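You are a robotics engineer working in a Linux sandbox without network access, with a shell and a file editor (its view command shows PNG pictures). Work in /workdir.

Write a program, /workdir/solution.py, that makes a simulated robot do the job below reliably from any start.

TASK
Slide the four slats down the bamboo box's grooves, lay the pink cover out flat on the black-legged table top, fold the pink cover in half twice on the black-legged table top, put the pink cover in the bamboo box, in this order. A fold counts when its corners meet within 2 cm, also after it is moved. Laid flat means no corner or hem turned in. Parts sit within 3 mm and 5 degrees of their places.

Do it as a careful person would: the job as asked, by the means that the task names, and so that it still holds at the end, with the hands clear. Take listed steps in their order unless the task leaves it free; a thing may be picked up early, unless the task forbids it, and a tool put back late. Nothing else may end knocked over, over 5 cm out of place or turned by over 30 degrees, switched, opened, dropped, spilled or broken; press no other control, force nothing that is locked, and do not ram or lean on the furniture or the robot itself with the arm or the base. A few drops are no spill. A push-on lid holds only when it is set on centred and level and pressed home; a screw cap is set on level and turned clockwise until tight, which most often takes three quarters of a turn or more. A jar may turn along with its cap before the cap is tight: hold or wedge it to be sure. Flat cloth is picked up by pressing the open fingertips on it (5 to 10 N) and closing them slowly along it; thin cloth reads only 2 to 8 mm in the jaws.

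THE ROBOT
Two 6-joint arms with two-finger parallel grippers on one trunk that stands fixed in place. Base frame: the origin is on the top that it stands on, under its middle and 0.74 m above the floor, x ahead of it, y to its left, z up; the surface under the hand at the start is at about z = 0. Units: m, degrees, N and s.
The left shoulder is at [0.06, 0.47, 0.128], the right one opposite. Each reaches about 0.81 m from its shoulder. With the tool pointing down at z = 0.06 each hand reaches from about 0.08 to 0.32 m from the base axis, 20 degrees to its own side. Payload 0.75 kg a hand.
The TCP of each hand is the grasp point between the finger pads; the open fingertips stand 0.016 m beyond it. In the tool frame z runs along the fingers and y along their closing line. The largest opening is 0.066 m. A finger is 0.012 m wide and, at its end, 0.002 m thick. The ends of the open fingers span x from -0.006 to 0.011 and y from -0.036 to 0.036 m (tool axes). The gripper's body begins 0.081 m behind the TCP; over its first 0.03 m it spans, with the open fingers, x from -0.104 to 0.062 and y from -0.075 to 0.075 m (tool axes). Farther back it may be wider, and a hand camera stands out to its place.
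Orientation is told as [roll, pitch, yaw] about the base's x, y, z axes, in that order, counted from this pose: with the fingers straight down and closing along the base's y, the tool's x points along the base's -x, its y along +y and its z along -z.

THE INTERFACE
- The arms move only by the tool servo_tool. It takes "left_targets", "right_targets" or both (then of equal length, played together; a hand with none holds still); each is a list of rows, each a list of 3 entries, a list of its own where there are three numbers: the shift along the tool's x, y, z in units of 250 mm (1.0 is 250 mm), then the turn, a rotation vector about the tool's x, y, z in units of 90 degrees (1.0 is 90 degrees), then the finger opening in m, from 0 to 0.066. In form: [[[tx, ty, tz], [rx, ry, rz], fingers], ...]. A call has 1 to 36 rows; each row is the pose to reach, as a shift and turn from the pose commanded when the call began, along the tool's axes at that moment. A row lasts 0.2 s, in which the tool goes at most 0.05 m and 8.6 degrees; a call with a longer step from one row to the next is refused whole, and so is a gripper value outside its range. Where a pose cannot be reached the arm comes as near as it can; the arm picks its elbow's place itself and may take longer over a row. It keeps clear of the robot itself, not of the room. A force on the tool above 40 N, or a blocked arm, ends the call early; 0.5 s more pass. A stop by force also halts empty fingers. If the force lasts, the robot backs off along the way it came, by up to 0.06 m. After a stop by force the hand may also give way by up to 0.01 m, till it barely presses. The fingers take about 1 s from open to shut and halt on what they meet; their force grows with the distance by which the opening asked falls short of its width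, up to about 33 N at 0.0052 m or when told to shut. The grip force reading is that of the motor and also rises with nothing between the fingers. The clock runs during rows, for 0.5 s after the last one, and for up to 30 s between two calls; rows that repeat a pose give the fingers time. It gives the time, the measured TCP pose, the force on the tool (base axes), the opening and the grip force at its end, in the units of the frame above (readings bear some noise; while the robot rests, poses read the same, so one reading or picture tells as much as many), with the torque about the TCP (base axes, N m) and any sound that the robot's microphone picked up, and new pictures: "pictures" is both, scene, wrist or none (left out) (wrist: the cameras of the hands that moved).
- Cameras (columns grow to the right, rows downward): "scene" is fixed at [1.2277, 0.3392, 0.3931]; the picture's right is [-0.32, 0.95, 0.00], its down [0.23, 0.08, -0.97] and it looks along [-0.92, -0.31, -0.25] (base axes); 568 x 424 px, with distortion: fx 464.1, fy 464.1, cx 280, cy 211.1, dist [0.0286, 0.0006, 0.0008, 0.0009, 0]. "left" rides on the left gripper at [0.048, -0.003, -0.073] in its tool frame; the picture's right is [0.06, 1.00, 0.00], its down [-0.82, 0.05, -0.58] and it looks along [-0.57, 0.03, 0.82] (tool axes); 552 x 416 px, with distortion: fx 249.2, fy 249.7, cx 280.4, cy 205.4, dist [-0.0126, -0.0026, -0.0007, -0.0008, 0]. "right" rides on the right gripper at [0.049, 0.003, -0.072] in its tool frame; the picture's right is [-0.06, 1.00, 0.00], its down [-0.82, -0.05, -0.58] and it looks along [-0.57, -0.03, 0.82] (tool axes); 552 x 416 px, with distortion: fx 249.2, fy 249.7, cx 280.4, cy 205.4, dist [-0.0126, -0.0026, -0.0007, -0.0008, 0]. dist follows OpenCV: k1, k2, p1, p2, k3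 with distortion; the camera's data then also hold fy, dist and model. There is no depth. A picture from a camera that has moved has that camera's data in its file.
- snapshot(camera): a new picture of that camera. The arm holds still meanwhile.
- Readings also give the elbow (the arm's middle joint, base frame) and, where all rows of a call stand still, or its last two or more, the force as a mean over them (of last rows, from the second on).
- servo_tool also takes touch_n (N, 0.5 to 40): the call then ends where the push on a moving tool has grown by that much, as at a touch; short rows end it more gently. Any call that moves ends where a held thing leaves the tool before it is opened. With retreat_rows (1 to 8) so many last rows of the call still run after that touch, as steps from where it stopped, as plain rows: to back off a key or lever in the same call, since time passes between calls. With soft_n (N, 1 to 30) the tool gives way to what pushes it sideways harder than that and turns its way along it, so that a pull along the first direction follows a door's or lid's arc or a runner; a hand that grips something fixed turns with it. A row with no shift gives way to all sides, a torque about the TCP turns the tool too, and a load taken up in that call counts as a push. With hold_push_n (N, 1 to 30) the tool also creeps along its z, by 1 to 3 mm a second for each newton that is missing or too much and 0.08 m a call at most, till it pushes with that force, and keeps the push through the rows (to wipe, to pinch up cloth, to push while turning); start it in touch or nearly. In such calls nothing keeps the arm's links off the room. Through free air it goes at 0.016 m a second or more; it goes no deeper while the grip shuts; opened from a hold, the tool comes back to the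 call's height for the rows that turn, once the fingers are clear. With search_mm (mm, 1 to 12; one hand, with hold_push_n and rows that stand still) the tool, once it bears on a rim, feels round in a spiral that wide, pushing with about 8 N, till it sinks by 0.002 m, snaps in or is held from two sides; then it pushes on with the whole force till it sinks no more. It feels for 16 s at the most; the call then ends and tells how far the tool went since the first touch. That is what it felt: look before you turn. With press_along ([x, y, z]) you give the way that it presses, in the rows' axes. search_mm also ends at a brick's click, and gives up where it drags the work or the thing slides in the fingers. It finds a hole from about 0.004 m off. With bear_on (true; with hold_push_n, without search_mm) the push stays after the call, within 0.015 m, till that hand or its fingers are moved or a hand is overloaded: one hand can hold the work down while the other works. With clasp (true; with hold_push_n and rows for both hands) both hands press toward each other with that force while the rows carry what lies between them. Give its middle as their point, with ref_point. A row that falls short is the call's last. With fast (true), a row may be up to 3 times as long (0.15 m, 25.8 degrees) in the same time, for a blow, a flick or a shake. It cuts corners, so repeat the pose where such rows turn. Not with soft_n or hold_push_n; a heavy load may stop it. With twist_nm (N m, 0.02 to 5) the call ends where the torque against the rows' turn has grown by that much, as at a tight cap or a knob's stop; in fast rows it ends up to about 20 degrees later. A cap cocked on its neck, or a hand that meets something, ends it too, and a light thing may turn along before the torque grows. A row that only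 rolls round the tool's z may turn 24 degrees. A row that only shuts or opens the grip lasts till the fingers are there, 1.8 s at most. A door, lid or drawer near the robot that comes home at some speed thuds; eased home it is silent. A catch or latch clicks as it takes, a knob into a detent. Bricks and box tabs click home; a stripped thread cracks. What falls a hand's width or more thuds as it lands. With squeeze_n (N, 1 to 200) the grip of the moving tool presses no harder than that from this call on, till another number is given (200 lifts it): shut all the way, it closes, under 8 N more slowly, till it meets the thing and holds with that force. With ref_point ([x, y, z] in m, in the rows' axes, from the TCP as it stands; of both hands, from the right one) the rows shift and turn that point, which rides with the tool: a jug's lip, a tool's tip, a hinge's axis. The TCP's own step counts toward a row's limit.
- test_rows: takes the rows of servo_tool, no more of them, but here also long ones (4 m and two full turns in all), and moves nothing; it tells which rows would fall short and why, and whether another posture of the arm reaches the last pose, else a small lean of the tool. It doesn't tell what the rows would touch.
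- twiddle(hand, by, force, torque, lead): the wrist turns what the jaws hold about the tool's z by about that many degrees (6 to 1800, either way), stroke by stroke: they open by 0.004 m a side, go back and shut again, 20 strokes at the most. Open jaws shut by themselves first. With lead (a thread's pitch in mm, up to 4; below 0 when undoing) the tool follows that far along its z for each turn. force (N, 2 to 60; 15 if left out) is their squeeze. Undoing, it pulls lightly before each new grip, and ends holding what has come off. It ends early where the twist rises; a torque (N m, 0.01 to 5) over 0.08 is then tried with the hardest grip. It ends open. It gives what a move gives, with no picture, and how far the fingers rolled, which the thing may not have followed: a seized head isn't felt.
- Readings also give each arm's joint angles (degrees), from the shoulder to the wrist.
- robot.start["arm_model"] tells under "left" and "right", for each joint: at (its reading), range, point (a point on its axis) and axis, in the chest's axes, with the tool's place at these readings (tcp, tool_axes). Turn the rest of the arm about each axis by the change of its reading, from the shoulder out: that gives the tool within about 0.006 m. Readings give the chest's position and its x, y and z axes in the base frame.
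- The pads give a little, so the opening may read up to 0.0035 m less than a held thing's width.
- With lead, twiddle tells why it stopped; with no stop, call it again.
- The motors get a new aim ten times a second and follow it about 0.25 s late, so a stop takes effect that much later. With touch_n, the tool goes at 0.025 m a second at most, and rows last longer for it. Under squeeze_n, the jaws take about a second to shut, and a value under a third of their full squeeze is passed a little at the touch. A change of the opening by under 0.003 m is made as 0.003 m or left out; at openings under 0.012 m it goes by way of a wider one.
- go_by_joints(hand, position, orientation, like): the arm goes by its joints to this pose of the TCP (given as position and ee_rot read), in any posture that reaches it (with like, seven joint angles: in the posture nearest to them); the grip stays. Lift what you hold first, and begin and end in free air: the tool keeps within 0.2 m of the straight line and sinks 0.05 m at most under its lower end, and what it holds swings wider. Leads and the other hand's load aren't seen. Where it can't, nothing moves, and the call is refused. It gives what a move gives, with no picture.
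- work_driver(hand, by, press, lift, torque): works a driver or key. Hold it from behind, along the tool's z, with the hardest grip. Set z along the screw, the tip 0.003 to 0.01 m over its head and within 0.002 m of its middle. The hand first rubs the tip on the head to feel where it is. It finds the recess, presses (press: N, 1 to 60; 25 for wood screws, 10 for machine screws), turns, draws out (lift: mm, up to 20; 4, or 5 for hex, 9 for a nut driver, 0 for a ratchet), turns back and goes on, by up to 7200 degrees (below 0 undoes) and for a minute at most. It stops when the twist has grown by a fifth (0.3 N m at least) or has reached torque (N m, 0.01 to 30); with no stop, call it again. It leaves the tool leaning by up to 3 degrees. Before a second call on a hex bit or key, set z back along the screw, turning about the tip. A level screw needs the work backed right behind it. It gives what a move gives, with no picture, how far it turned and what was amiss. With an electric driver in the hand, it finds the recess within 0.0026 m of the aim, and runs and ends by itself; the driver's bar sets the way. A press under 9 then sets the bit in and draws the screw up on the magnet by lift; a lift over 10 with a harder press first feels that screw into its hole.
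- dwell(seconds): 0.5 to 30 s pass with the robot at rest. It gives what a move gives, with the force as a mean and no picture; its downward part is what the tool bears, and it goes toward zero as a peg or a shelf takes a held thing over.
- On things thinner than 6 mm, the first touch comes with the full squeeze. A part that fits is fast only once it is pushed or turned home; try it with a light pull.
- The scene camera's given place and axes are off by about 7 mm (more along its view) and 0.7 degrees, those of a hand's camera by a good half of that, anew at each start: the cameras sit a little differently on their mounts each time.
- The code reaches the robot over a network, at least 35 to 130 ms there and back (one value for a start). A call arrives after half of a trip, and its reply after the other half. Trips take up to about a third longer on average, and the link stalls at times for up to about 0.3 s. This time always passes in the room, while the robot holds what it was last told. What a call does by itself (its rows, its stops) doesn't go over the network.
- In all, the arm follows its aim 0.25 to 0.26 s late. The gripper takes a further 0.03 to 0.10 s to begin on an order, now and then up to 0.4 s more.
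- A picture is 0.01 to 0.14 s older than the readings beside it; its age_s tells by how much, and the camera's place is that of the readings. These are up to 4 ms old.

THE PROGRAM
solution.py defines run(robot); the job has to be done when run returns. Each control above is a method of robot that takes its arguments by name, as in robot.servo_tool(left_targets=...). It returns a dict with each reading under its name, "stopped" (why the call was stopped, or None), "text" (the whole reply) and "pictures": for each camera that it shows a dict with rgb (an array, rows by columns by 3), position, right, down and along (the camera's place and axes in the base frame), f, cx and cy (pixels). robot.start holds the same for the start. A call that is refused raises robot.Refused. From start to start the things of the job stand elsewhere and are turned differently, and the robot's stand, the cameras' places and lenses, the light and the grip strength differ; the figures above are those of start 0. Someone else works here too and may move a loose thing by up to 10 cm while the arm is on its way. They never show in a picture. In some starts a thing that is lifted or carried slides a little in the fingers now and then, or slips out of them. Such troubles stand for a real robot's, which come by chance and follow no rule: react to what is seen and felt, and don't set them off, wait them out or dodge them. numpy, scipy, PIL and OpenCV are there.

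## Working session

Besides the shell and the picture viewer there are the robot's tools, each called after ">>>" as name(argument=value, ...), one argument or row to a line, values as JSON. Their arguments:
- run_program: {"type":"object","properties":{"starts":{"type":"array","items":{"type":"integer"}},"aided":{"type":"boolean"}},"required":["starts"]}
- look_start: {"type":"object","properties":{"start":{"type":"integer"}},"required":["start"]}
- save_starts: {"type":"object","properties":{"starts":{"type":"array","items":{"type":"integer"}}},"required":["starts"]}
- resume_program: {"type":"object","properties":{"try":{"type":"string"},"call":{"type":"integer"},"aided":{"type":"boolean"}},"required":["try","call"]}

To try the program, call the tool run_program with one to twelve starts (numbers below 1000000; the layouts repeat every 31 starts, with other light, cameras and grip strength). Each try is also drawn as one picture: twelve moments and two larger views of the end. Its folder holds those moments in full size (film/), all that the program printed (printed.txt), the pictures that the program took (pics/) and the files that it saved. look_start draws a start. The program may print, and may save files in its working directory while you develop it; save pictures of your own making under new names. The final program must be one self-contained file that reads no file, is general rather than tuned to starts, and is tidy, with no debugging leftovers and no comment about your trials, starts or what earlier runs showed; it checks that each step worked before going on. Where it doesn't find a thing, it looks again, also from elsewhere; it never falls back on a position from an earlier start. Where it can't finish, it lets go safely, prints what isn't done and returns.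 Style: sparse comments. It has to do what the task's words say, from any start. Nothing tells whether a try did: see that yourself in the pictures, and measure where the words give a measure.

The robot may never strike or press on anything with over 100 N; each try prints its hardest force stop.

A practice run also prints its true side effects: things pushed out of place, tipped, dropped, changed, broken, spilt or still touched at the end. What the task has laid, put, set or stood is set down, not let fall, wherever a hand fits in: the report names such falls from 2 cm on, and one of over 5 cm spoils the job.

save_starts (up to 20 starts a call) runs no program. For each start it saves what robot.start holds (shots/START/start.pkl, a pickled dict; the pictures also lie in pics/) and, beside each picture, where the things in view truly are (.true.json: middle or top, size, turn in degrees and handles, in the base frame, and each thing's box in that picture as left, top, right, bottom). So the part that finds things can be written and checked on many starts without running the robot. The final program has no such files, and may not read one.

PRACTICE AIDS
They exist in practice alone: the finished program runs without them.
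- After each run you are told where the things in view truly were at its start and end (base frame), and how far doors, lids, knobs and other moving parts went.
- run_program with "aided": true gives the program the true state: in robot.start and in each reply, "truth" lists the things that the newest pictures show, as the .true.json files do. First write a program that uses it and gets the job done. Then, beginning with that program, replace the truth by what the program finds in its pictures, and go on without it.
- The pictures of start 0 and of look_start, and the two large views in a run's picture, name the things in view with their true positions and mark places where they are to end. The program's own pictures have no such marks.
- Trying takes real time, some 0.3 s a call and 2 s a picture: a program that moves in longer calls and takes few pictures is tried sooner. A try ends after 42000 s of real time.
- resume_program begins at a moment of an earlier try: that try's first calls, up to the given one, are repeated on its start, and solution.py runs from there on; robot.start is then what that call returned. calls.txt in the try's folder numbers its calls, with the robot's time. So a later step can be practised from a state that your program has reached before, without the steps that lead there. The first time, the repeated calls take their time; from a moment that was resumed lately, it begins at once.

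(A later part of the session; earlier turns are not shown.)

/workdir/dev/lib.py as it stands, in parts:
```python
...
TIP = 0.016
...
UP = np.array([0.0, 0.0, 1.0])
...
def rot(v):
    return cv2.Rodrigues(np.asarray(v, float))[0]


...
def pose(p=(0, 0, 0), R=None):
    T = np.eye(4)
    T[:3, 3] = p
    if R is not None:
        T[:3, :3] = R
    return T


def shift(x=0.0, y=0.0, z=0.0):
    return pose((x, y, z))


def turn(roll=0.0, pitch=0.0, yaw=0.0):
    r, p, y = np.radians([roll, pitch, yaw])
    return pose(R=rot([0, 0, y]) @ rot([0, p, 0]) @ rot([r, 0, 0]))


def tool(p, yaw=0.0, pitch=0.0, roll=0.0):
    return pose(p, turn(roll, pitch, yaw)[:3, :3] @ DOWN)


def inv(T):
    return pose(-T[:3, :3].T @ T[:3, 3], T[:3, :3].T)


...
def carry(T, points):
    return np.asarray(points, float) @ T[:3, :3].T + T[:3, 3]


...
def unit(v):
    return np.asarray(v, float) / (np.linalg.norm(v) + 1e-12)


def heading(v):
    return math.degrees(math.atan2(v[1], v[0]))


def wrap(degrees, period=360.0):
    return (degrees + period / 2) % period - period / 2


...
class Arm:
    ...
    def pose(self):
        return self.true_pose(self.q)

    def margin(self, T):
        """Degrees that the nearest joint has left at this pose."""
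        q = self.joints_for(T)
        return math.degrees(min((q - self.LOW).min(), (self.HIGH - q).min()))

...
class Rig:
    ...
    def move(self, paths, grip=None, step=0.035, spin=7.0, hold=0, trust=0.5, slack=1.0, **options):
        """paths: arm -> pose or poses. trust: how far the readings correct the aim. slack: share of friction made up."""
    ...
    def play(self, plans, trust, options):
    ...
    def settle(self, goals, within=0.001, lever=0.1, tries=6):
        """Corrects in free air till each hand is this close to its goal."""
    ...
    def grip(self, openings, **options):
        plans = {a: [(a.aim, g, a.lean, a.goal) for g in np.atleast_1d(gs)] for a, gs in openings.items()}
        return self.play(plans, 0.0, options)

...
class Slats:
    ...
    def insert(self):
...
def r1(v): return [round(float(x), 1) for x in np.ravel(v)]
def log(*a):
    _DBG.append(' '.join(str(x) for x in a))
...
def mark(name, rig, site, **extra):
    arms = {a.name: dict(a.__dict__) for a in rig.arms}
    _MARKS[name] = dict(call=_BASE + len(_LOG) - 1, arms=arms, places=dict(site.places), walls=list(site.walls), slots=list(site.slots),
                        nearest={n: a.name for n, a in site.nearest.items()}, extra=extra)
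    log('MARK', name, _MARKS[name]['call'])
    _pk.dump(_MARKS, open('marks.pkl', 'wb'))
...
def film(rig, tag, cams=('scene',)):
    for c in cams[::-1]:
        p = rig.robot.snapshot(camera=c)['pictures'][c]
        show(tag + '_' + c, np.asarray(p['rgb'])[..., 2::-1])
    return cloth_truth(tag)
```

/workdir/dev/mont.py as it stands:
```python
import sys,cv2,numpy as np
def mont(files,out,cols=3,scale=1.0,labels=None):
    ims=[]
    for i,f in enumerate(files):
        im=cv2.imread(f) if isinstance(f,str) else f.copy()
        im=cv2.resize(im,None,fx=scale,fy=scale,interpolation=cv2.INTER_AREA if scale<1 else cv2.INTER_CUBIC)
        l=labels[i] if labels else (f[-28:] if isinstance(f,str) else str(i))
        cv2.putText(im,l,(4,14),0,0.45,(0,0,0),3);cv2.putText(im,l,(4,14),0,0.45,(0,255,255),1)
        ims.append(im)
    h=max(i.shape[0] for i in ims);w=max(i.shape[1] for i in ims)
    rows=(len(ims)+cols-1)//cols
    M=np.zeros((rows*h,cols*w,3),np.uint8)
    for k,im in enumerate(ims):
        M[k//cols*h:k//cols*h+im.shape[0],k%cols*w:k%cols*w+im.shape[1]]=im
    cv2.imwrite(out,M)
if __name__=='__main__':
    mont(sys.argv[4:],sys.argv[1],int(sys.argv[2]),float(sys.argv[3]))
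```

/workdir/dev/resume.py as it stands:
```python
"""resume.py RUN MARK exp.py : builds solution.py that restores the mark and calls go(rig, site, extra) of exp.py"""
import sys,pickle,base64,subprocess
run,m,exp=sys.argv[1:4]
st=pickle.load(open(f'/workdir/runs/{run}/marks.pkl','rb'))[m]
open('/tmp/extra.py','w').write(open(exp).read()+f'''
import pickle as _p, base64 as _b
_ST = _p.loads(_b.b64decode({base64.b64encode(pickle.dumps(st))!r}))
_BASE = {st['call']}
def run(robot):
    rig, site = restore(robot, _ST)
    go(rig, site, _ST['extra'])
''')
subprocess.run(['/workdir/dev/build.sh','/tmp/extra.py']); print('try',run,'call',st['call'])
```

```bash
cd /workdir && cat src/40_slats.py src/90_main.py; cat dev/build.sh dev/r.sh dev/crop.py dev/util.py; for i in 4 5 6 7 8 9; do echo "--- c$i"; diff exp/c0.py exp/c$i.py | grep '^>' | tail -22 | cut -c1-200; done
```

```text
# ---------------------------------------------------------------- the slats

class Slats:
    """One hand draws each slat from the rack and passes it to the other, which slides it into the box."""
    GIVE = tool((0.093, 0, 0.013), 0, 20)
    TAKE = tool((-0.021, 0, 0.012), 180, 7)
    AJAR = 0.03
    RIM = LEDGE - FLOOR

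    def __init__(self, rig, site):
        self.rig, self.site = rig, site
        self.giver, self.taker = site.nearest['rack'], site.nearest['box']
        self.link = np.eye(4)
        self.box = self.seat = self.side = self.flip = self.taken = self.held = self.slip = None

    @staticmethod
    def holds(arm):
        return 0.002 < arm.width < 0.009

    def keep(self, arm):
        if not self.holds(arm):
            raise Failed('a slat slipped from the %s hand' % arm.name)

    def draw_out(self):
        rig, site, arm = self.rig, self.site, self.giver
        for _ in range(4):
            rack = site.places['rack']
            rig.move({arm: vantage(rack[:3, 3], wrap(heading(rack[:3, 0]), 180), 10, 0.27)}, grip=OPEN, hold=2)
            fit = site.sight(arm, 'rack')
            if np.linalg.norm(gap(rack, fit.T)[:3]) > 0.02:
                continue
            slot = min(site.slots, key=lambda k: arm.side * (fit.T @ slot_pose(k))[1, 3])
            slat = fit.T @ slot_pose(slot)
            grasp = slat @ turn(yaw=180 * (slat[0, 0] < 0)) @ self.GIVE
            rig.move({arm: shift(z=0.045) @ grasp}, grip=self.AJAR)
            if rig.move({arm: grasp}, step=0.015, touch_n=14):
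                rig.settle({arm: grasp}, 0.0015)
                rig.grip({arm: 0.0})
                if self.holds(arm):
                    rig.move({arm: shift(z=0.075) @ grasp}, step=0.02)
                    if self.holds(arm):
                        return site.slots.remove(slot)
            rig.grip({arm: self.AJAR})
            rig.move({arm: shift(z=0.075) @ grasp})
        raise Failed('no slat could be drawn from the rack')

    def rehearse(self, side):
        """Sights the box from just above where the next slat goes, in the posture that will insert it."""
        arm = self.taker
        for _ in range(3):
            seat = self.site.places['box'] @ wall_pose(side)
            self.side, self.flip = side, turn(yaw=180 * (seat[:3, 0] @ (seat[:3, 3] - arm.shoulder) > 0))
            self.rig.move({arm: seat @ self.flip @ vantage((0.02, 0, 0), 180, 10, 0.26)}, grip=OPEN, hold=2)
            self.set_box(self.site.sight(arm, 'box').T)
            if np.linalg.norm(gap(seat, self.seat)[:3]) < 0.02:
                break

    def set_box(self, box):
        self.box, self.seat = box, box @ wall_pose(self.side) @ self.flip

    def pass_over(self):
        rig, giver, taker = self.rig, self.giver, self.taker
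        spot = shift(0.3, 0.07 * taker.side, 0.16) @ turn(yaw=90 * giver.side)
        rig.move({giver: [shift(0.3, 0.14 * giver.side, 0.16) @ turn(yaw=45 * giver.side) @ self.GIVE, spot @ self.GIVE]})
        for roll in (30, 42, 20):
            self.keep(giver)
            rig.move({taker: spot @ turn(roll=roll * giver.side) @ vantage((0.02, 0, 0), 180, 35, 0.23)}, grip=OPEN, hold=2)
            view, guess, A = rig.look(taker), giver.pose @ inv(self.GIVE), adjoint(self.GIVE)
            fit = best_fit(view, slat_shape(view, guess), guess, spread(3, 1) + A @ spread((3, 0, 3), (0, 4, 0)) @ A.T, 0.8, 20)
            e = gap(guess, fit.T); log('pass', round(fit.score, 2), fit.count, r1(e[:3] * 1e3), np.round(np.degrees(e[3:]), 2)); show('pass', draw(fit))  #D
            if fit.score < 0.55:
                continue
            given, grasp = inv(giver.pose) @ fit.T, fit.T @ self.TAKE
            rig.move({taker: [grasp @ shift(z=-0.06), grasp]}, grip=self.AJAR, step=0.025)
            rig.settle({taker: grasp}, 0.0012)
            rig.grip({taker: 0.0})
            if self.holds(taker):
                self.held = nudge(gap(taker.pose, giver.pose @ given @ self.TAKE) * [1, 0, 1, 0, 1, 0]) @ inv(self.TAKE)
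                rig.grip({giver: self.AJAR})
                return rig.move({giver: giver.goal @ shift(z=-0.06)})
            rig.grip({taker: self.AJAR})
            rig.move({taker: grasp @ shift(z=-0.06)})
        raise Failed('a slat could not be passed from hand to hand')

    def check_grip(self):
        """Measures the slat's sideways place in the jaws with that hand's own camera."""
        view = self.rig.look(self.taker)
        T = view.hand @ self.held
        fit = Fit(view, slat_shape(view, T), T, spread((0.01, 1.5, 0.01), (0.01, 0.01, 0.7)))
        e = gap(view.hand @ self.held, fit.T); log('own', round(fit.score, 2), fit.count, r1(e[:3] * 1e3), np.round(np.degrees(e[3:]), 2))  #D
        if fit.score > 0.5:
            self.held = inv(view.hand) @ fit.T
        self.taken, self.slip = self.held, np.zeros(2)

    def post_watcher(self):
        middle, wall = self.box[:3, 3], self.seat[:3, 3]
        for share in (0.45, 0.3, 0.15, 0):
            eye = middle + [share * (middle - wall)[0], 0.34 * self.giver.side, 0]
            yaw = heading(0.3 * middle + 0.7 * wall - eye)
            T = shift(eye[0], eye[1]) @ turn(yaw=yaw) @ tool((0.085, 0, 0.17), 0, -52)
            if self.giver.margin(T) > 12:
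                break
        self.rig.move({self.giver: T}, grip=OPEN, hold=3)

    def outline(self, box, T, slips, pad=np.eye(4)):
        """Fits the slat, which has risen and pivoted about pad from pose T by one of these slips."""
        poses = np.array([T @ shift(z=rise) @ pad @ turn(pitch=pivot) @ inv(pad) for rise, pivot in slips])
        shape = slat_shape(box.view, poses[len(poses) // 2], box.T)
        offsets = [shift(x, y) for x in (-0.0015, 0, 0.0015) for y in (-0.0015, 0, 0.0015)]
        merit = np.array([edge_strength(box.view, shape, poses @ offset) for offset in offsets])
        j, k = np.unravel_index(merit.argmax(), merit.shape)
        T = poses[k] @ offsets[j]
        return Fit(box.view, slat_shape(box.view, T, box.T), T, spread((1.2, 1, 0.8), (0.5, 0.3, 0.2)), (2, 2)), np.array(slips[k])

    def ends(self, slat):
        """Heights of a slat's lower corners above the narrow part of the grooves."""
        return carry(inv(self.box) @ slat, np.array([(1, 0, -1), (-1, 0, -1)]) * SLAT / 2)[:, 2] - LEDGE

    def watch(self, first=False):
        """Follows the box and the slat's slip in the jaws with the free hand's camera."""
        self.keep(self.taker)
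        box = self.site.sight(self.giver, 'box')
        link = gap(box.T, self.box)
        if first and np.linalg.norm(link[:3]) < 0.006 and abs(link[5]) < 0.03:
            self.link = nudge(link)
        self.set_box(box.T @ self.link)
        log('   link', r1(link[:3] * 1e3), r1(np.degrees(link[3:])))  #D
        hand = box.T @ inv(self.box) @ self.taker.pose
        slips = [self.slip + (rise, pivot) for rise in np.arange(-0.014, 0.0141, 0.001) for pivot in np.arange(-10, 10.1, 0.5)]
        fit, slip = self.outline(box, hand @ self.taken, slips, pose((inv(self.taken) @ shift(z=0.006))[:3, 3]))
        if fit.score > 0.45:
            self.slip, self.held = slip, self.taken @ nudge(gap(hand @ self.taken, fit.T) * [1, 0, 1, 0, 1, 0])
        e = gap(self.seat, self.taker.pose @ self.held); log('   ends', r1(self.ends(self.taker.pose @ self.held) * 1e3), 'est', r1(e[:3] * 1e3 + [0, 0, 35]), r1(np.degrees(e[3:])), 'fit', round(fit.score, 2), r1(slip * [1e3, 1]), 'true', [(t['centre'], t['yaw'], t['tilt']) for t in truth('side slat') if t['centre'][1] < -0.2 and np.linalg.norm(np.subtract(t['centre'][:2], self.seat[:2, 3])) < 0.05], [t['centre'][:2] for t in truth('bamboo box')]); show('watch', draw(fit))  #D
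        return self.ends(self.taker.pose @ self.held)

    def at(self, height, along=0.0, tilt=0.0):
        return self.seat @ nudge([along, 0, height, 0, tilt, 0]) @ inv(self.held)

    def jiggle(self, depth, tilt, toward, size, count=19):
        """Lowers the slat lightly, leaning toward one end and sweeping the other one sideways."""
        arm, path = self.taker, []
        start = gap(self.seat, arm.pose @ self.held) * [0, 0, 1, 0, 1, 0]
        goal = np.array([0, 0, self.RIM - depth, 0, tilt, 0])
        for k in range(1, count + 1):
            swing = 0.5 * size * math.sin(2 * math.pi * k / 8) * min(1, (count - k) / 3)
            shake = np.array([(1.2 * size - 0.0014) * toward, swing, 0, 0, 0, -toward * swing / (SLAT[0] / 2)])
            path.append(self.seat @ nudge(start + (goal - start) * min(1, k / (0.75 * count)) + shake) @ inv(self.held))
        self.rig.move({arm: path}, trust=0.5)
        if arm.force[2] > 3.5:
            arm.aim = shift(z=-0.5 * (arm.pose - arm.goal)[2, 3] - max(0, arm.force[2] - 6) / 1500) @ arm.aim

    def thread(self):
        """Feels first one end of the slat into its groove, then the other."""
        above = self.at(self.RIM + 0.011, -0.002, 0.045)
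        self.rig.move({self.taker: above}, hold=1)
        self.rig.settle({self.taker: above}, 0.001, 0.12)
        pivot, tries = self.slip[1], [0, 0, 0]
        while True:
            ends = self.watch()
            if ends.max() < -0.014:
                return True
            stage = 2 if ends.max() < -0.006 else int(ends.min() < -0.0025)
            tries[stage] += 1
            size = 0.0025 + 0.0005 * tries[stage]
            if abs(self.slip[1] - pivot) > 11 or tries[stage] > 4:
                return False
            if stage == 0:
                self.jiggle(-0.5 * max(ends[0], 0) * (ends[0] < 0.005), 0.045, -1, size)
            elif stage == 1:
                toward = np.clip((ends[1] - ends[0]) / 0.004, -1, 1) * (ends.max() > -0.0015)
                self.jiggle(0.005 - min(ends.max(), 0), 0, toward, size)
            else:
                self.jiggle(0.023, 0, 0, 0.001, 8)

    def level(self):
        """Stands the slat on the posts, beside the grooves, to turn it back straight in the jaws."""
        rig, arm = self.rig, self.taker
        beside = self.seat @ shift(0, 0.006, POST_TOP - FLOOR)
        rig.move({arm: shift(z=0.008) @ beside @ inv(self.held)}, hold=1)
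        self.held, self.slip = self.taken @ shift(z=self.slip[0]), self.slip * [1, 0]
        rig.move({arm: shift(z=-0.003) @ beside @ inv(self.held)}, step=0.003, spin=1.5, trust=0, hold=1)
        rig.move({arm: self.at(self.RIM + 0.02)}, hold=1)

    def insert(self):
        rig, arm = self.rig, self.taker
        rig.move({arm: [self.at(0.12), self.at(self.RIM + 0.02)]})
        self.post_watcher()
        self.check_grip()
        for attempt in range(5):
            self.watch(attempt == 0)
            if self.thread():
                rig.move({arm: self.at(-0.005)}, step=0.002, trust=0, touch_n=8)
                if self.watch().max() < 0.012 - self.RIM:
                    rig.grip({arm: self.AJAR})
                    return rig.move({arm: shift(z=0.08) @ arm.goal})
            rig.move({arm: shift(z=0.015 - self.ends(arm.pose @ self.held).min()) @ arm.goal}, step=0.01, hold=1)
            self.level()
        raise Failed('a slat would not go down its grooves')

    def press_home(self):
        """Checks that the slat stands on the box's floor, and presses its higher end down if not."""
        rig, arm = self.rig, self.taker
        for _ in range(3):
            box = self.site.sight(self.giver, 'box')
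            self.set_box(box.T @ self.link)
            slips = [(rise, pivot) for rise in np.arange(-0.002, 0.0161, 0.001) for pivot in np.arange(-3, 3.1, 0.5)]
            fit, _ = self.outline(box, box.T @ inv(self.box) @ self.seat, slips)
            ends = self.ends(self.box @ inv(box.T) @ fit.T) + self.RIM
            log('   home', r1(ends * 1e3), round(fit.score, 2), fit.count)  #D
            if ends.mean() < 0.003 and fit.score > 0.45:
                return
            top = self.seat @ shift(-0.03, 0, SLAT[2] / 2 + TIP) @ pose(R=self.TAKE[:3, :3])
            rig.move({arm: shift(z=0.03) @ top}, grip=0.0, hold=4)
            rig.move({arm: shift(z=-0.006) @ top}, step=0.003, touch_n=10)
            rig.move({arm: shift(z=0.06) @ top})
        print('A slat may not be fully home.')

    def run(self):
        box = self.site.places['box']
        for side in sorted(range(4), key=lambda k: self.giver.side * (box @ wall_pose(k))[1, 3]):
            self.draw_out()
            self.rehearse(side)
            self.pass_over()
            self.insert()
            self.press_home()
            self.site.walls.append(side)


def run(robot):
    rig = Rig(robot)
    site = Site(rig)
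    site.survey()
    Slats(rig, site).run()
#!/bin/bash
# build.sh [final | extra.py]
cd /workdir
if [ "$1" = final ]; then cat src/*.py | grep -v '#D$' > solution.py
else cat src/*.py $1 dev/hook.py > solution.py; fi
python3 -m py_compile solution.py; cat src/*.py dev/hook.py > dev/lib.py
#!/bin/bash
# r.sh [cols scale patterns]: newest run's short log + montage
cd /workdir; r=$(ls runs | tail -1); echo $r
grep -v '^  snap\|^  move' runs/$r/dbg.txt | cut -c1-220
c=${1:-4}; s=${2:-0.8}; shift; shift
[ $# = 0 ] && set -- ''
dev/v.sh $r $c $s "$@"
import sys,cv2,numpy as np
from mont import mont
def crop(f,pad=18):
    im=cv2.imread(f); b,g,r=[im[...,i].astype(int) for i in range(3)]
    m=((r-g>35)&(b-g>-12)).astype(np.uint8); m=cv2.morphologyEx(m,cv2.MORPH_OPEN,np.ones((3,3),np.uint8))
    n,l,s,_=cv2.connectedComponentsWithStats(cv2.dilate(m,np.ones((5,5),np.uint8))); k=1+s[1:,4].argmax(); x,y,w,h=s[k,:4]
    c=im[max(0,y-pad):y+h+pad,max(0,x-pad):x+w+pad]; z=min(420/c.shape[1],330/c.shape[0])
    return cv2.resize(c,None,fx=z,fy=z,interpolation=cv2.INTER_CUBIC)
if __name__=='__main__':
    fs=sys.argv[2:]; mont([crop(f) for f in fs],'/tmp/a.png',int(sys.argv[1]),1,[f.split('/d_')[-1] for f in fs])
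import sys; sys.path.insert(0,'/workdir/dev')
from lib import *
import lib, pickle, json, glob, time
from mont import mont
np.set_printoptions(precision=4, suppress=True, linewidth=170)
def load(d):
    L=pickle.load(open(f'/workdir/runs/{d}/log.pkl','rb'))
    for e in L:
        for p in (e[-1].get('pictures') or {}).values():
            if p['rgb'].ndim<3: p['rgb']=cv2.imdecode(p['rgb'],1)
    return L
def mkview(arm,pic):
    return View(pic,arm)
--- c4
> def go(rig, site, extra):
>     c = film(rig, 'start')
>     for w, d, push in ((0.04, 0.046, 6), (0.04, 0.035, 6), (0.05, 0.056, 6), (0.05, 0.042, 6), (0.03, 0.036, 10), (0.04, 0.055, 6), (0.06, 0.05, 6), (0.03, 0.05, 6), (0.04, 0.046, 10), (0.03, 0.027,
>         ul = unit(rot([0, 0, math.radians(45)]) @ (c[1] - c[0]) * [1, 1, 0]); ur = unit(rot([0, 0, math.radians(-45)]) @ (c[0] - c[1]) * [1, 1, 0])
>         g = {L: tips(c[0] * [1, 1, 0] + (d - w / 2) * ul, heading(ul) - 90), R: tips(c[1] * [1, 1, 0] + (d - w / 2) * ur, heading(ur) + 90)}
>         pinch(rig, g, w, push)
>         rig.move({a: shift(z=0.04) @ T for a, T in g.items()}, step=0.02)
>         n = film(rig, 'lifted', ('scene', 'left', 'right'))
>         log('TRIAL', w, d, push, [(a.width, r1(carry(inv(a.pose), p) * 1e3)) for a, p in ((L, n[0]), (R, n[1]))])
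>         rig.move({a: shift(z=0.008) @ T for a, T in g.items()}, step=0.02)
>         rig.grip({a: 0.05 for a in g})
>         rig.move({a: shift(z=0.06) @ T for a, T in g.items()}, step=0.03)
>         n = film(rig, 'after')
>         log('   moved', r1((n - c)[:2] * 1e3)); c = n
--- c5
>     rig.move({a: site.rest(a) for a in rig.arms})
>     make_room(rig, site)
>     c = overview(rig, 'heap')
>     mark('room', rig, site)
>     ul = unit([-0.45, -0.9, 0]); ur = unit([0.75, 0.66, 0])
>     w, d = 0.048, 0.038
>     g = {L: corner_pose(c[3], ul, w, d), R: corner_pose(c[2], ur, w, d)}
>     rig.move({a: shift(z=0.06) @ T for a, T in g.items()}, step=0.02)
>     film(rig, 'lifted', ('scene', 'left', 'right'))
>     mark('held', rig, site)
>     rig.move(both(rig, 0.3, 0.25, 0.15), step=0.025)
>     half = stretch(rig, lambda h: both(rig, 0.2, 0.385, h), 0.15, 0.19) - 0.006
>     rig.move(both(rig, 0.12, 0.385, half), hold=3, trust=0)
>     film(rig, 'hang')
>     path = [both(rig, x, z, half, t, yw) for x, z, t, yw in ((0.12, 0.36, 35, 90), (0.24, 0.22, 25, 90), (0.35, 0.11, 15, 90), (0.43, 0.04, 5, 90), (0.48, 0.008, 0, 90))]
>     track(rig, path[:2], step=0.025, trust=0)
>     film(rig, 'laying')
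>     track(rig, path[2:], step=0.025, hold=1, trust=0)
>     film(rig, 'laid')
>     rig.grip({a: 0.05 for a in rig.arms})
>     overview(rig, 'flat')
>     mark('flat', rig, site)
--- c6
> def go(rig, site, extra):
>     L, R = rig.left, rig.right
>     c = order(film(rig, 'start'))
>     w, d = 0.045, 0.037
>     g = {L: cpose(L, c[0], unit([1, -1, 0]), w, d), R: cpose(R, c[1], unit([1, 1, 0]), w, d)}
>     pinch(rig, g, w)
>     rig.move({a: shift(z=0.06) @ T for a, T in g.items()}, step=0.02)
>     half = 0.188 - d * 0.707 - 0.003
>     track(rig, [both(rig, 0.22, 0.22, half, 25, 110), both(rig, 0.22, 0.385, half), both(rig, 0.12, 0.385, half)], hold=3, trust=0, step=0.03)
>     film(rig, 'hang')
>     log(L.force, R.force)
>     path = [both(rig, x, z, half, t, yw) for x, z, t, yw in ((0.12, 0.36, 35, 90), (0.24, 0.22, 30, 85), (0.35, 0.11, 20, 70), (0.43, 0.04, 8, 55), (0.48, 0.008, 0, 45))]
>     track(rig, path, step=0.025, hold=1, trust=0)
>     film(rig, 'laid')
>     rig.grip({a: 0.045 for a in rig.arms})
>     rig.move({a: shift(z=0.08) @ a.goal for a in rig.arms})
>     c = order(overview(rig, 'flat'))
>     mark('flat', rig, site)
>     fold1(rig, c)
>     overview(rig, 'fold1')
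>     mark('fold1', rig, site)
--- c7
> def go(rig, site, extra):
>     L, R = rig.left, rig.right
>     log(tips((0,0,0),0,0,-10)[:3,2])
>     fold2(rig, np.array([0.215, 0.152, 0]), np.array([0.21, -0.219, 0]))
>     overview(rig, 'fold2')
>     mark('fold2', rig, site)
--- c8
> def go(rig, site, extra):
>     log(site.places['box'])
>     stow(rig, site, np.array([0.218, -0.222, 0]), np.array([0, 1.0, 0]))
--- c9
> def go(rig, site, extra):
>     site.places['box'] = shift(0.316, -0.404) @ turn(yaw=-2)
>     stow2(rig, site, np.array([0.108, -0.22, 0]), unit([1, 1.0, 0]), 45, True)
```

```bash
cd /workdir && cat > exp/d0.py <<'EOF'
SIDE = 0.376

def tips(p, yaw, pitch=0, roll=0):
    return tool(p, yaw, pitch, roll) @ shift(z=-TIP)

def flat(p):
    return np.array([p[0], p[1], 0.0])

def leaning(p, yaw, lean):
    """Shut fingertips at p, the hand leaning toward the level vector lean by its length in degrees."""
    return pose(p, rot(np.cross(UP, np.radians(lean)))) @ tips((0, 0, 0), yaw)

def across(u, near):
    return near + wrap(heading(u) + 90 - near, 180)

def pinch(rig, bites, push=6, follow=1.0):
    """bites: arm -> (pin point, inward, yaw, width, lean)"""
    starts, ways = {}, {}
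    for a, (pin, u, yaw, w, lean) in bites.items():
        T = leaning(pin, yaw, -lean * u)
        ways[a] = np.sign(T[:3, 1] @ u)
        starts[a] = T @ shift(y=-ways[a] * w / 2)
    above = {a: shift(z=0.014) @ T for a, T in starts.items()}
    rig.move({a: [shift(z=0.05) @ T, T] for a, T in above.items()}, grip={a: b[3] for a, b in bites.items()})
    rig.settle(above, 0.002, tries=3)
    rig.move({a: shift(z=0.001) @ T for a, T in starts.items()}, step=0.004)
    shut = np.clip((np.arange(15) - 4) / 9, 0, 1)
    plans = {a: [(a.aim @ shift(y=follow * ways[a] * (b[3] - 0.005) / 2 * s), b[3] * (1 - g), a.lean, a.goal) for s, g in zip(shut[1:], shut)] for a, b in bites.items()}
    if not rig.play(plans, 0.0, dict(hold_push_n=push)):
        rig.grip({a: 0.0 for a in bites})
    log('PINCH', [(a.name, a.width, r1((carry(a.pose, (0, 0, TIP)) - b[0]) * 1e3)) for a, b in bites.items()])

def overview(rig, tag, cams=('scene', 'left', 'right')):
    rig.move({a: tool((0.31, 0.25 * a.side - 0.05, 0.32), -90 * a.side, -8 - 6 * (a.side > 0)) for a in rig.arms}, grip=0.066, hold=2)
    return film(rig, tag, cams)

def inward(c, k):
    return unit(flat(unit(c[(k + 1) % 4] - c[k]) + unit(c[k - 1] - c[k])))

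def order(c):
    """near-left, near-right, far-right, far-left"""
    m = c.mean(0)
    return c[np.argsort([(heading(p - m) - 90) % 360 for p in c])]

def spreads(tag, c):
    d = [np.linalg.norm(a - b) for a, b in itertools.combinations(c, 2)]
    e = [np.linalg.norm(flat(a - b)) for a, b in itertools.combinations(c, 2)]
    log('SPREAD', tag, r1(max(d) * 1e3), r1(max(e) * 1e3))

def fold1(rig, c, w=0.046, d=0.038, short=0.003):
    ends = {rig.left: (3, 0), rig.right: (2, 1)}
    bites = {a: (flat(c[k]) + d * inward(c, k) + 0.003 * UP, inward(c, k), across(inward(c, k), -45 * a.side), w, 3) for a, (k, j) in ends.items()}
    pinch(rig, bites)
    rig.move({a: shift(z=0.02) @ leaning(b[0], b[2], -3 * b[1]) for a, b in bites.items()}, step=0.02, trust=0)
    n = order(film(rig, 'f1lifted', ('scene', 'left', 'right')))
    log('   shift', r1((n - c)[:2, :2] * 1e3), [r1(carry(inv(a.pose), n[k]) * 1e3) for a, (k, j) in ends.items()])
    paths = {}
    for a, (k, j) in ends.items():
        p0, p1 = flat(bites[a][0]), flat(n[j]) + d * inward(c, j)
        way = unit(p1 - p0)
        p1 = p1 - short * way
        paths[a] = [leaning(p0 + s * (p1 - p0) + z * UP, bites[a][2] - 90 * a.side * min(1, 1.15 * s), l * way - 20 * math.sin(math.pi * s) * np.array([0, -a.side, 0]))
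                    for s, z, l in ((0.1, 0.065, 0), (0.3, 0.115, 0), (0.5, 0.13, 0), (0.7, 0.09, 5), (0.87, 0.04, 12), (1, 0.014, 15))]
    log([[round(a.margin(T)) for T in p] for a, p in paths.items()])
    rig.move({a: p[:3] for a, p in paths.items()}, step=0.025, trust=0)
    film(rig, 'f1mid')
    rig.move({a: p[3:] for a, p in paths.items()}, step=0.015, trust=0, hold=1)
    film(rig, 'f1down', ('scene', 'left', 'right'))
    log([r1((a.pose - a.goal)[:3, 3] * 1e3) for a in rig.arms])
    rig.grip({a: 0.03 for a in rig.arms})
    rig.move({a: [pose(-0.02 * inward(c, j) + 0.025 * UP) @ a.goal, shift(z=0.09) @ a.goal] for a, (k, j) in ends.items()}, step=0.015)

def fold2(rig, start, end, w=0.05, d=0.04):
    a = rig.left
    u = unit(flat(end - start)); yaw = across(u, 0)
    rig.move({rig.right: tool((0.36, -0.36, 0.2), 125, -30)}, grip=0.066)
    p0, p1 = flat(start) + d * u, flat(end) - d * u
    pinch(rig, {a: (p0 + 0.007 * UP, u, yaw, w, 9)})
    rig.move({a: leaning(p0 + 0.025 * UP, yaw, -9 * u)}, step=0.02, trust=0)
    film(rig, 'f2lifted', ('scene', 'left', 'right'))
    path = [leaning(p0 + s * (p1 - p0) + UP * z, yaw, r * u) for s, z, r in ((0.1, 0.065, -5), (0.3, 0.115, 0), (0.5, 0.13, 10), (0.7, 0.1, 25), (0.87, 0.05, 32), (1, 0.024, 35))]
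    log([round(a.margin(T)) for T in path])
    rig.move({a: path[:3]}, step=0.025)
    film(rig, 'f2mid', ('scene', 'right'))
    rig.move({a: path[3:]}, step=0.015, hold=1)
    film(rig, 'f2down', ('scene', 'right'))
    log(r1((a.pose - a.goal)[:3, 3] * 1e3))
    rig.grip({a: 0.03})
    rig.move({a: [pose(0.02 * u + 0.02 * UP) @ a.goal, shift(z=0.09) @ a.goal]}, step=0.015)
EOF
cat exp/d0.py > exp/d1.py; cat >> exp/d1.py <<'EOF'
def go(rig, site, extra):
    c = order(film(rig, 'start'))
    fold1(rig, c)
    overview(rig, 'fold1')
    mark('fold1', rig, site)
EOF
python3 dev/resume.py 020_start2 flat exp/d1.py; python3 - <<'EOF'
import sys; sys.path.insert(0,'/workdir/dev')
exec(open('/workdir/dev/lib.py').read()); exec(open('/workdir/exp/d0.py').read())
print(leaning((0,0,0),0,np.array([0,30.,0])).round(2))
EOF
```

```text
try 020_start2 call 291
[[-1.    0.    0.    0.  ]
 [ 0.    0.87 -0.5   0.01]
 [ 0.   -0.5  -0.87  0.01]
 [ 0.    0.    0.    1.  ]]
```

>>> resume_program(
  try="020_start2",
  call=291,
  aided=true,
)

```text
start 2: the program ran to its end; ended at 562 s after 23 calls; force stops 0; side effects: none; picture: runs/024_start2/film.png
truly, at the start (base frame, m): side slat middle [0.296, 0.347, 0.034], turned 19.0 degrees; side slat middle [0.313, 0.3, 0.034], turned 19.0 degrees; side slat middle [0.329, 0.252, 0.034], turned 19.0 degrees; side slat middle [0.345, 0.205, 0.034], turned 19.0 degrees; pink cover middle [0.355, -0.059, 0.021], its own corners [[0.281, 0.054, 0.04], [0.318, -0.106, 0.003], [0.369, -0.193, 0.003], [0.449, 0.079, 0.01]], 32% lying open; black-legged table top top [0.29, -0.05, 0.0], turned -90.0 degrees; bamboo box top [0.305, -0.4, 0.009], turned 0.0 degrees; slat insert middle [0.321, 0.276, 0.012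], turned -71.0 degrees; bamboo box middle [0.305, -0.4, 0.031], turned -90.0 degrees; yellow t-shirt middle [0.594, -0.5, 0.035], its own corners (two of the hem, then the upper outer ends) [[0.513, -0.495, 0.002], [0.589, -0.477, 0.001], [0.61, -0.598, 0.001], [0.533, -0.427, 0.003]], the middle of its top edge [0.686, -0.552, 0.002], 17% lying open
truly, at the end (base frame, m): side slat middle [0.321, -0.279, 0.035], turned 178.0 degrees; side slat middle [0.441, -0.41, 0.035], turned -92.0 degrees; side slat middle [0.191, -0.398, 0.035], turned -92.0 degrees; side slat middle [0.31, -0.529, 0.035], turned 178.0 degrees; pink cover middle [0.203, -0.042, 0.006], its own corners [[0.152, 0.129, 0.027], [0.1, -0.217, 0.009], [0.095, -0.221, 0.004], [0.112, 0.15, 0.003]], 53% lying open; black-legged table top top [0.29, -0.05, 0.0], turned -90.0 degrees; bamboo box top [0.316, -0.404, 0.009], turned -2.0 degrees; bamboo box middle [0.316, -0.404, 0.031], turned -92.0 degrees; slat insert middle [0.316, 0.317, 0.012], turned -71.0 degrees
```

```bash
cd /workdir && cat dev/v.sh; dev/r.sh 4 0.6; r=$(ls runs | tail -1); grep '^  move' runs/$r/dbg.txt | cut -c1-260 | head -8
```

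```text
#!/bin/bash
# v.sh RUN COLS SCALE pattern...
cd /workdir; r=$1; c=$2; s=$3; shift 3
f=$(for p in "$@"; do ls runs/$r/d_*$p*.png; done | sort -u)
python3 dev/mont.py /tmp/a.png $c $s $f
024_start2
TRUE start [[490, 141, 5], [479, -213, 15], [113, -223, 4], [155, 143, 3]] 0.97 0.024 {}
PINCH [('left', 0.0041, [5.1, 4.5, -0.1]), ('right', 0.0044, [5.8, -1.4, 0.4])]
TRUE f1lifted [[450, 112, 10], [448, -188, 33], [113, -223, 4], [155, 143, 3]] 0.93 0.033 {}
   shift [0.0, 0.0, 0.0, 0.0] [[-0.0, -5.0, 17.3], [2.7, 0.5, 0.4]]
[[36, 51, 52, 42, 38, 44], [46, 56, 53, 40, 33, 34]]
TRUE f1mid [[314, 108, 120], [288, -195, 141], [113, -222, 4], [155, 143, 3]] 0.59 0.141 {}
TRUE f1down [[171, 112, 8], [127, -194, 29], [95, -221, 4], [112, 150, 3]] 0.53 0.029 {}
[[-6.6, 0.4, -1.5], [-4.4, -0.8, 0.3]]
TRUE fold1 [[152, 129, 27], [100, -217, 9], [95, -221, 4], [112, 150, 3]] 0.53 0.027 {}
MARK fold1 314
real time 73 cpu 1
  move 539.7 12 None ('l', [479.0, 131.7, 30.8], [-0.7, 0.6, -0.9], [0.0, 0.0, -0.2], 0.0455, [1.6, -1.0, 1.0]) ('r', [465.7, -205.0, 32.3], [-3.3, -2.1, 0.5], [0.2, 0.4, -0.3], 0.0459, [1.1, -0.4, 0.1])
  move 540.7 2 None ('r', [469.1, -201.7, 29.6], [0.1, 1.2, -2.2], [0.0, -0.0, -0.0], 0.0459, [-4.6, -2.7, 0.0])
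  move 541.6 2 None ('l', [479.1, 132.0, 29.6], [-0.6, 0.8, -2.2], [0.2, 0.6, -0.2], 0.0455, [-6.1, 4.7, -0.5]) ('r', [468.6, -202.6, 29.8], [-0.4, 0.3, -2.0], [-0.3, 0.2, 0.2], 0.0459, [1.9, 1.0, -1.3])
  move 542.6 2 None ('l', [480.7, 131.8, 28.8], [1.0, 0.7, -3.0], [-0.2, 0.1, 0.1], 0.0455, [4.3, -3.5, 0.0]) ('r', [468.1, -204.6, 29.2], [-0.9, -1.7, -2.6], [0.0, 0.6, -0.0], 0.0459, [4.0, 2.4, -0.4])
  move 543.9 4 None ('l', [479.1, 130.6, 19.9], [-0.6, -0.6, 1.1], [0.3, -0.1, -0.1], 0.0455, [1.6, -0.3, 5.7]) ('r', [469.2, -201.4, 19.3], [0.2, 1.6, 0.5], [-0.3, -0.4, 0.2], 0.0459, [1.1, 1.1, 4.1])
  move 547.7 14 None ('l', [468.3, 119.7, 18.9], [0.0, 0.0, 0.0], [0.0, 0.0, 0.0], 0.0041, [4.4, -0.4, 7.6]) ('r', [458.6, -188.1, 19.4], [0.0, 0.0, 0.0], [0.0, 0.0, 0.0], 0.0044, [4.6, 2.0, 7.6])
  move 548.6 2 None ('l', [454.9, 115.8, 26.9], [-8.4, 0.6, -12.1], [0.6, 2.2, 0.1], 0.0041, [0.2, 0.6, -1.9]) ('r', [450.3, -186.5, 33.3], [-2.5, 0.2, -5.7], [-0.4, 0.7, -0.1], 0.0044, [2.2, 0.6, -1.3])
  move 551.7 11 None ('l', [319.2, 118.8, 137.7], [-3.7, -1.3, -7.4], [1.8, 0.6, -0.6], 0.0037, [3.5, -4.1, -0.2]) ('r', [293.0, -197.9, 139.7], [-5.1, -0.8, -5.4], [-1.3, 0.4, 0.7], 0.0044, [3.2, 3.1, 0.0])
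```

View /tmp/a.png

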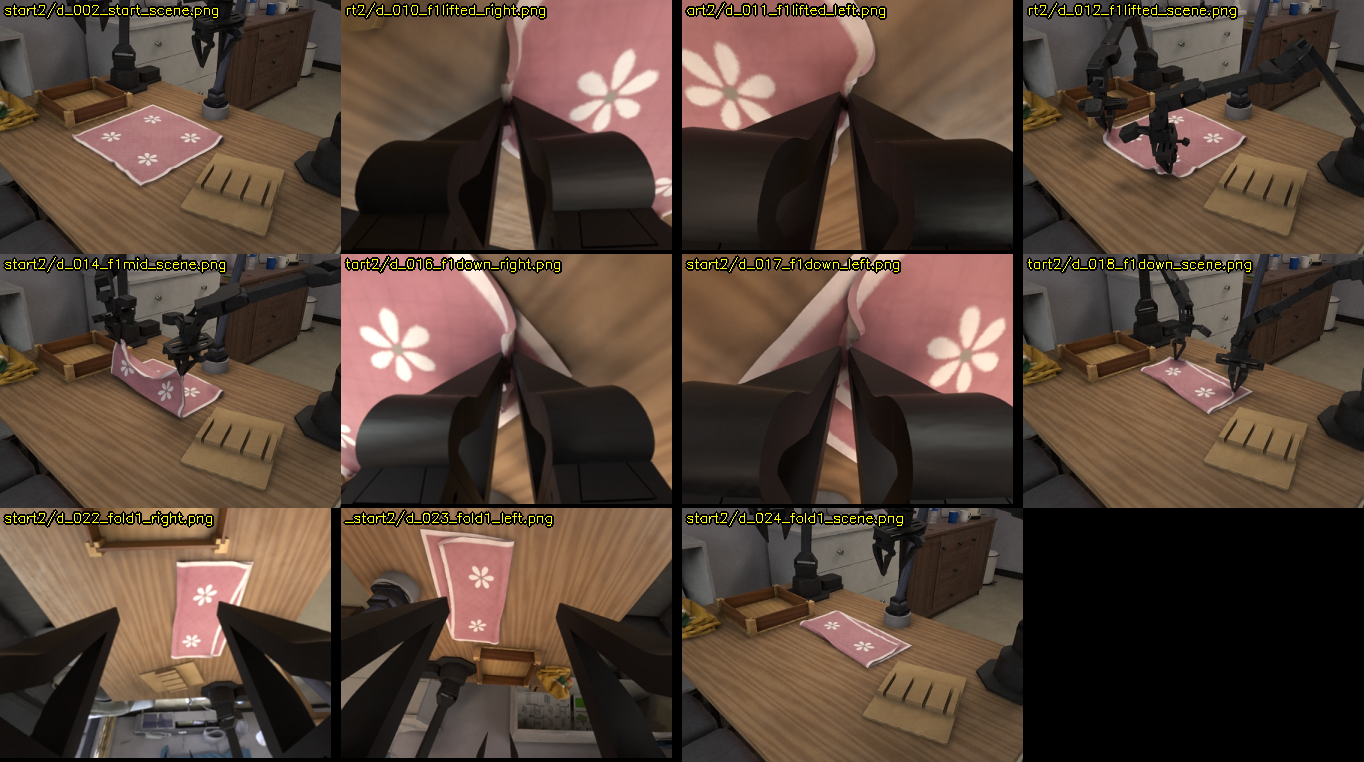

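```bash
cd /workdir && r=runs/024_start2; python3 dev/crop.py 4 $r/d_*start_scene.png $r/d_*f1mid_scene.png $r/d_*f1down_scene.png $r/d_*fold1_scene.png $r/d_*fold1_left.png $r/d_*fold1_right.png runs/020_start2/d_*fold1_scene.png runs/020_start2/d_*f1mid_scene.png; grep TRUE runs/020_start2/dbg.txt | cut -c1-150
```

```text
TRUE start [[138, 159, 4], [129, -219, 3], [504, -212, 4], [482, 91, 3]] 0.97 0.023 {}
TRUE hang [[116, 129, 383], [115, -195, 380], [170, -219, 26], [123, 138, 15]] 0.15 0.393 {}
TRUE laid [[472, 127, 13], [471, -200, 5], [113, -223, 4], [155, 143, 3]] 0.95 0.024 {}
TRUE flat [[490, 141, 5], [479, -213, 15], [113, -223, 4], [155, 143, 3]] 0.97 0.024 {}
TRUE f1lifted [[470, 130, 8], [462, -203, 23], [120, -222, 4], [127, 151, 3]] 0.98 0.023 {}
TRUE f1mid [[301, 123, 147], [293, -201, 166], [120, -222, 4], [127, 151, 3]] 0.55 0.174 {}
TRUE f1down [[150, 123, 7], [140, -199, 22], [120, -222, 4], [127, 150, 3]] 0.48 0.022 {}
TRUE fold1 [[130, 140, 22], [109, -220, 3], [122, -220, 3], [133, 144, 3]] 0.48 0.022 {}
```

View /tmp/a.png

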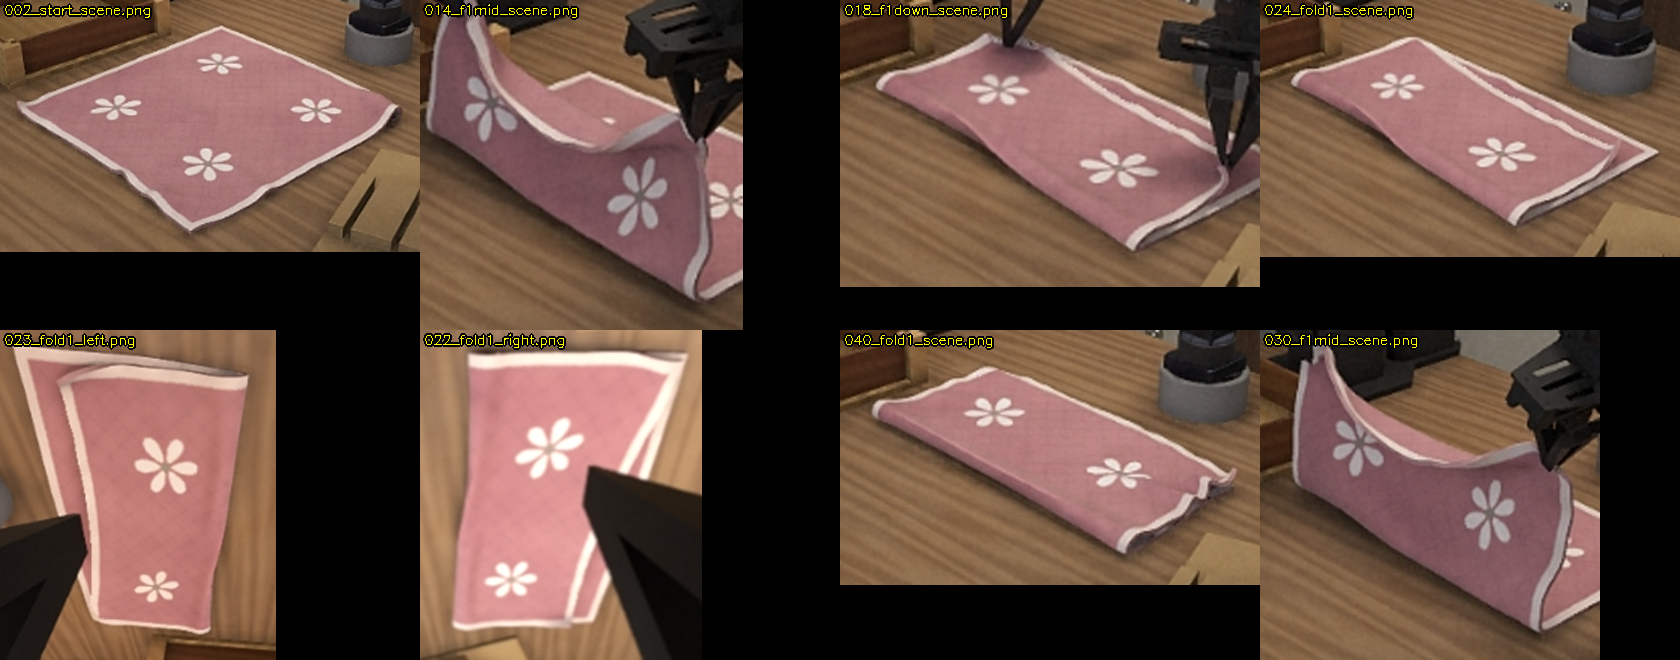

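```bash
cd /workdir && cat >> exp/d0.py <<'EOF'

def edge_bites(rig, left, right, u, w, d, inset, z=0.003, lean=3):
    along = unit(flat(left - right))
    return {a: (flat(p) + d * u - a.side * inset * along + z * UP, u, across(u, -90 * a.side), w, lean) for a, p in ((rig.left, left), (rig.right, right))}

def pair(rig, middle, half, yaw=0, tilt=0, lean=0):
    F = pose(middle) @ turn(yaw=yaw)
    return {a: F @ shift(y=half * a.side) @ turn(pitch=lean) @ tips((0, 0, 0), -90 * a.side, -tilt) for a in rig.arms}

def track(rig, goals, **kw):
    log('margins', [[round(a.margin(g[a])) for g in goals] for a in goals[0]])
    return rig.move({a: [g[a] for g in goals] for a in goals[0]}, trust=0, **kw)

def relay(rig, c, w=0.044, d=0.035, inset=0.015, y=-0.035):
    e = unit(flat(c[0] - c[1])); u = np.array([e[1], -e[0], 0])
    b = edge_bites(rig, c[0], c[1], u, w, d, inset)
    pinch(rig, b)
    half = SIDE / 2 - inset + 0.002
    m = (b[rig.left][0] + b[rig.right][0]) / 2
    track(rig, [pair(rig, m + 0.04 * UP, half, heading(u)), pair(rig, (0.13, y, 0.25), half, 0, 15), pair(rig, (0.08, y, 0.37), half, 0, 32)], hold=3, step=0.03)
    film(rig, 'hang')
    path = [pair(rig, (x, y, z), half, 0, t, l) for x, z, t, l in ((0.12, 0.345, 30, 0), (0.22, 0.27, 25, 0), (0.34, 0.15, 12, 5), (0.44, 0.05, 3, 15), (0.49, 0.01, 0, 20))]
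    track(rig, path[:2], step=0.025)
    film(rig, 'laying')
    track(rig, path[2:], step=0.02, hold=1)
    film(rig, 'laid')
    log([(r1((a.pose - a.goal)[:3, 3] * 1e3), r1(a.force)) for a in rig.arms])
    rig.grip({a: 0.03 for a in rig.arms})
    rig.move({a: [shift(0.02, 0, 0.025) @ a.goal, shift(z=0.09) @ a.goal] for a in rig.arms}, step=0.015)

def fold1e(rig, c, w=0.044, d=0.035, inset=0.015, short=0.005):
    e = unit(flat(c[3] - c[2])); u = -np.array([e[1], -e[0], 0])
    b = edge_bites(rig, c[3], c[2], u, w, d, inset)
    pinch(rig, b)
    half = SIDE / 2 - inset + 0.001
    p0 = flat(b[rig.left][0] + b[rig.right][0]) / 2
    track(rig, [pair(rig, p0 + 0.03 * UP, half, heading(-u))])
    n = order(film(rig, 'f1lifted', ('scene', 'left', 'right')))
    e = unit(flat(n[0] - n[1])); v = np.array([e[1], -e[0], 0])
    p1 = flat(n[0] + n[1]) / 2 + (d + short) * v
    path = [pair(rig, p0 + s * (p1 - p0) + z * UP, half, heading(-u + s * (v + u)), 0, -l)
            for s, z, l in ((0.08, 0.07, 0), (0.25, 0.125, 0), (0.5, 0.15, 0), (0.72, 0.125, 10), (0.87, 0.075, 18), (0.95, 0.03, 22), (1, 0.012, 22))]
    track(rig, path[:3], step=0.025)
    film(rig, 'f1mid')
    track(rig, path[3:], step=0.015, hold=1)
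    film(rig, 'f1down', ('scene', 'left', 'right'))
    log([(r1((a.pose - a.goal)[:3, 3] * 1e3), r1(carry(a.pose, (0, 0, TIP)) * 1e3)) for a in rig.arms])
    rig.grip({a: 0.03 for a in rig.arms})
    rig.move({a: [pose(-0.02 * v + 0.025 * UP) @ a.goal, shift(z=0.09) @ a.goal] for a in rig.arms}, step=0.015)
EOF
cat exp/d0.py > exp/d1.py; cat >> exp/d1.py <<'EOF'
def go(rig, site, extra):
    c = order(film(rig, 'start'))
    relay(rig, c)
    c = order(overview(rig, 'flat'))
    mark('flat', rig, site)
    fold1e(rig, c)
    overview(rig, 'fold1')
    mark('fold1', rig, site)
EOF
python3 dev/resume.py 019_start2 flat exp/d1.py
```

```text
try 019_start2 call 273
```

>>> resume_program(
  try="019_start2",
  call=273,
  aided=true,
)

```text
start 2: the program ran to its end; ended at 563 s after 38 calls; force stops 0; side effects: none; picture: runs/025_start2/film.png
truly, at the start (base frame, m): side slat middle [0.296, 0.347, 0.034], turned 19.0 degrees; side slat middle [0.313, 0.3, 0.034], turned 19.0 degrees; side slat middle [0.329, 0.252, 0.034], turned 19.0 degrees; side slat middle [0.345, 0.205, 0.034], turned 19.0 degrees; pink cover middle [0.355, -0.059, 0.021], its own corners [[0.281, 0.054, 0.04], [0.318, -0.106, 0.003], [0.369, -0.193, 0.003], [0.449, 0.079, 0.01]], 32% lying open; black-legged table top top [0.29, -0.05, 0.0], turned -90.0 degrees; bamboo box top [0.305, -0.4, 0.009], turned 0.0 degrees; slat insert middle [0.321, 0.276, 0.012], turned -71.0 degrees; bamboo box middle [0.305, -0.4, 0.031], turned -90.0 degrees; yellow t-shirt middle [0.594, -0.5, 0.035], its own corners (two of the hem, then the upper outer ends) [[0.513, -0.495, 0.002], [0.589, -0.477, 0.001], [0.61, -0.598, 0.001], [0.533, -0.427, 0.003]], the middle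 of its top edge [0.686, -0.552, 0.002], 17% lying open
truly, at the end (base frame, m): side slat middle [0.321, -0.279, 0.035], turned 178.0 degrees; side slat middle [0.441, -0.41, 0.035], turned -92.0 degrees; side slat middle [0.191, -0.398, 0.035], turned -92.0 degrees; side slat middle [0.31, -0.529, 0.035], turned 178.0 degrees; pink cover middle [0.213, -0.028, 0.006], its own corners [[0.129, 0.161, 0.021], [0.127, -0.211, 0.011], [0.118, -0.215, 0.004], [0.115, 0.156, 0.006]], 51% lying open; black-legged table top top [0.29, -0.05, 0.0], turned -90.0 degrees; bamboo box top [0.316, -0.404, 0.009], turned -2.0 degrees; bamboo box middle [0.316, -0.404, 0.031], turned -92.0 degrees; slat insert middle [0.316, 0.317, 0.012], turned -71.0 degrees; yellow t-shirt middle [0.594, -0.5, 0.035], its own corners (two of the hem, then the upper outer ends) [[0.513, -0.495, 0.002], [0.589, -0.477, 0.001], [0.61, -0.598, 0.001], [0.533, -0.427, 0.003]], the middle of its top edge [0.686, -0.552, 0.002], 17% lying open
```

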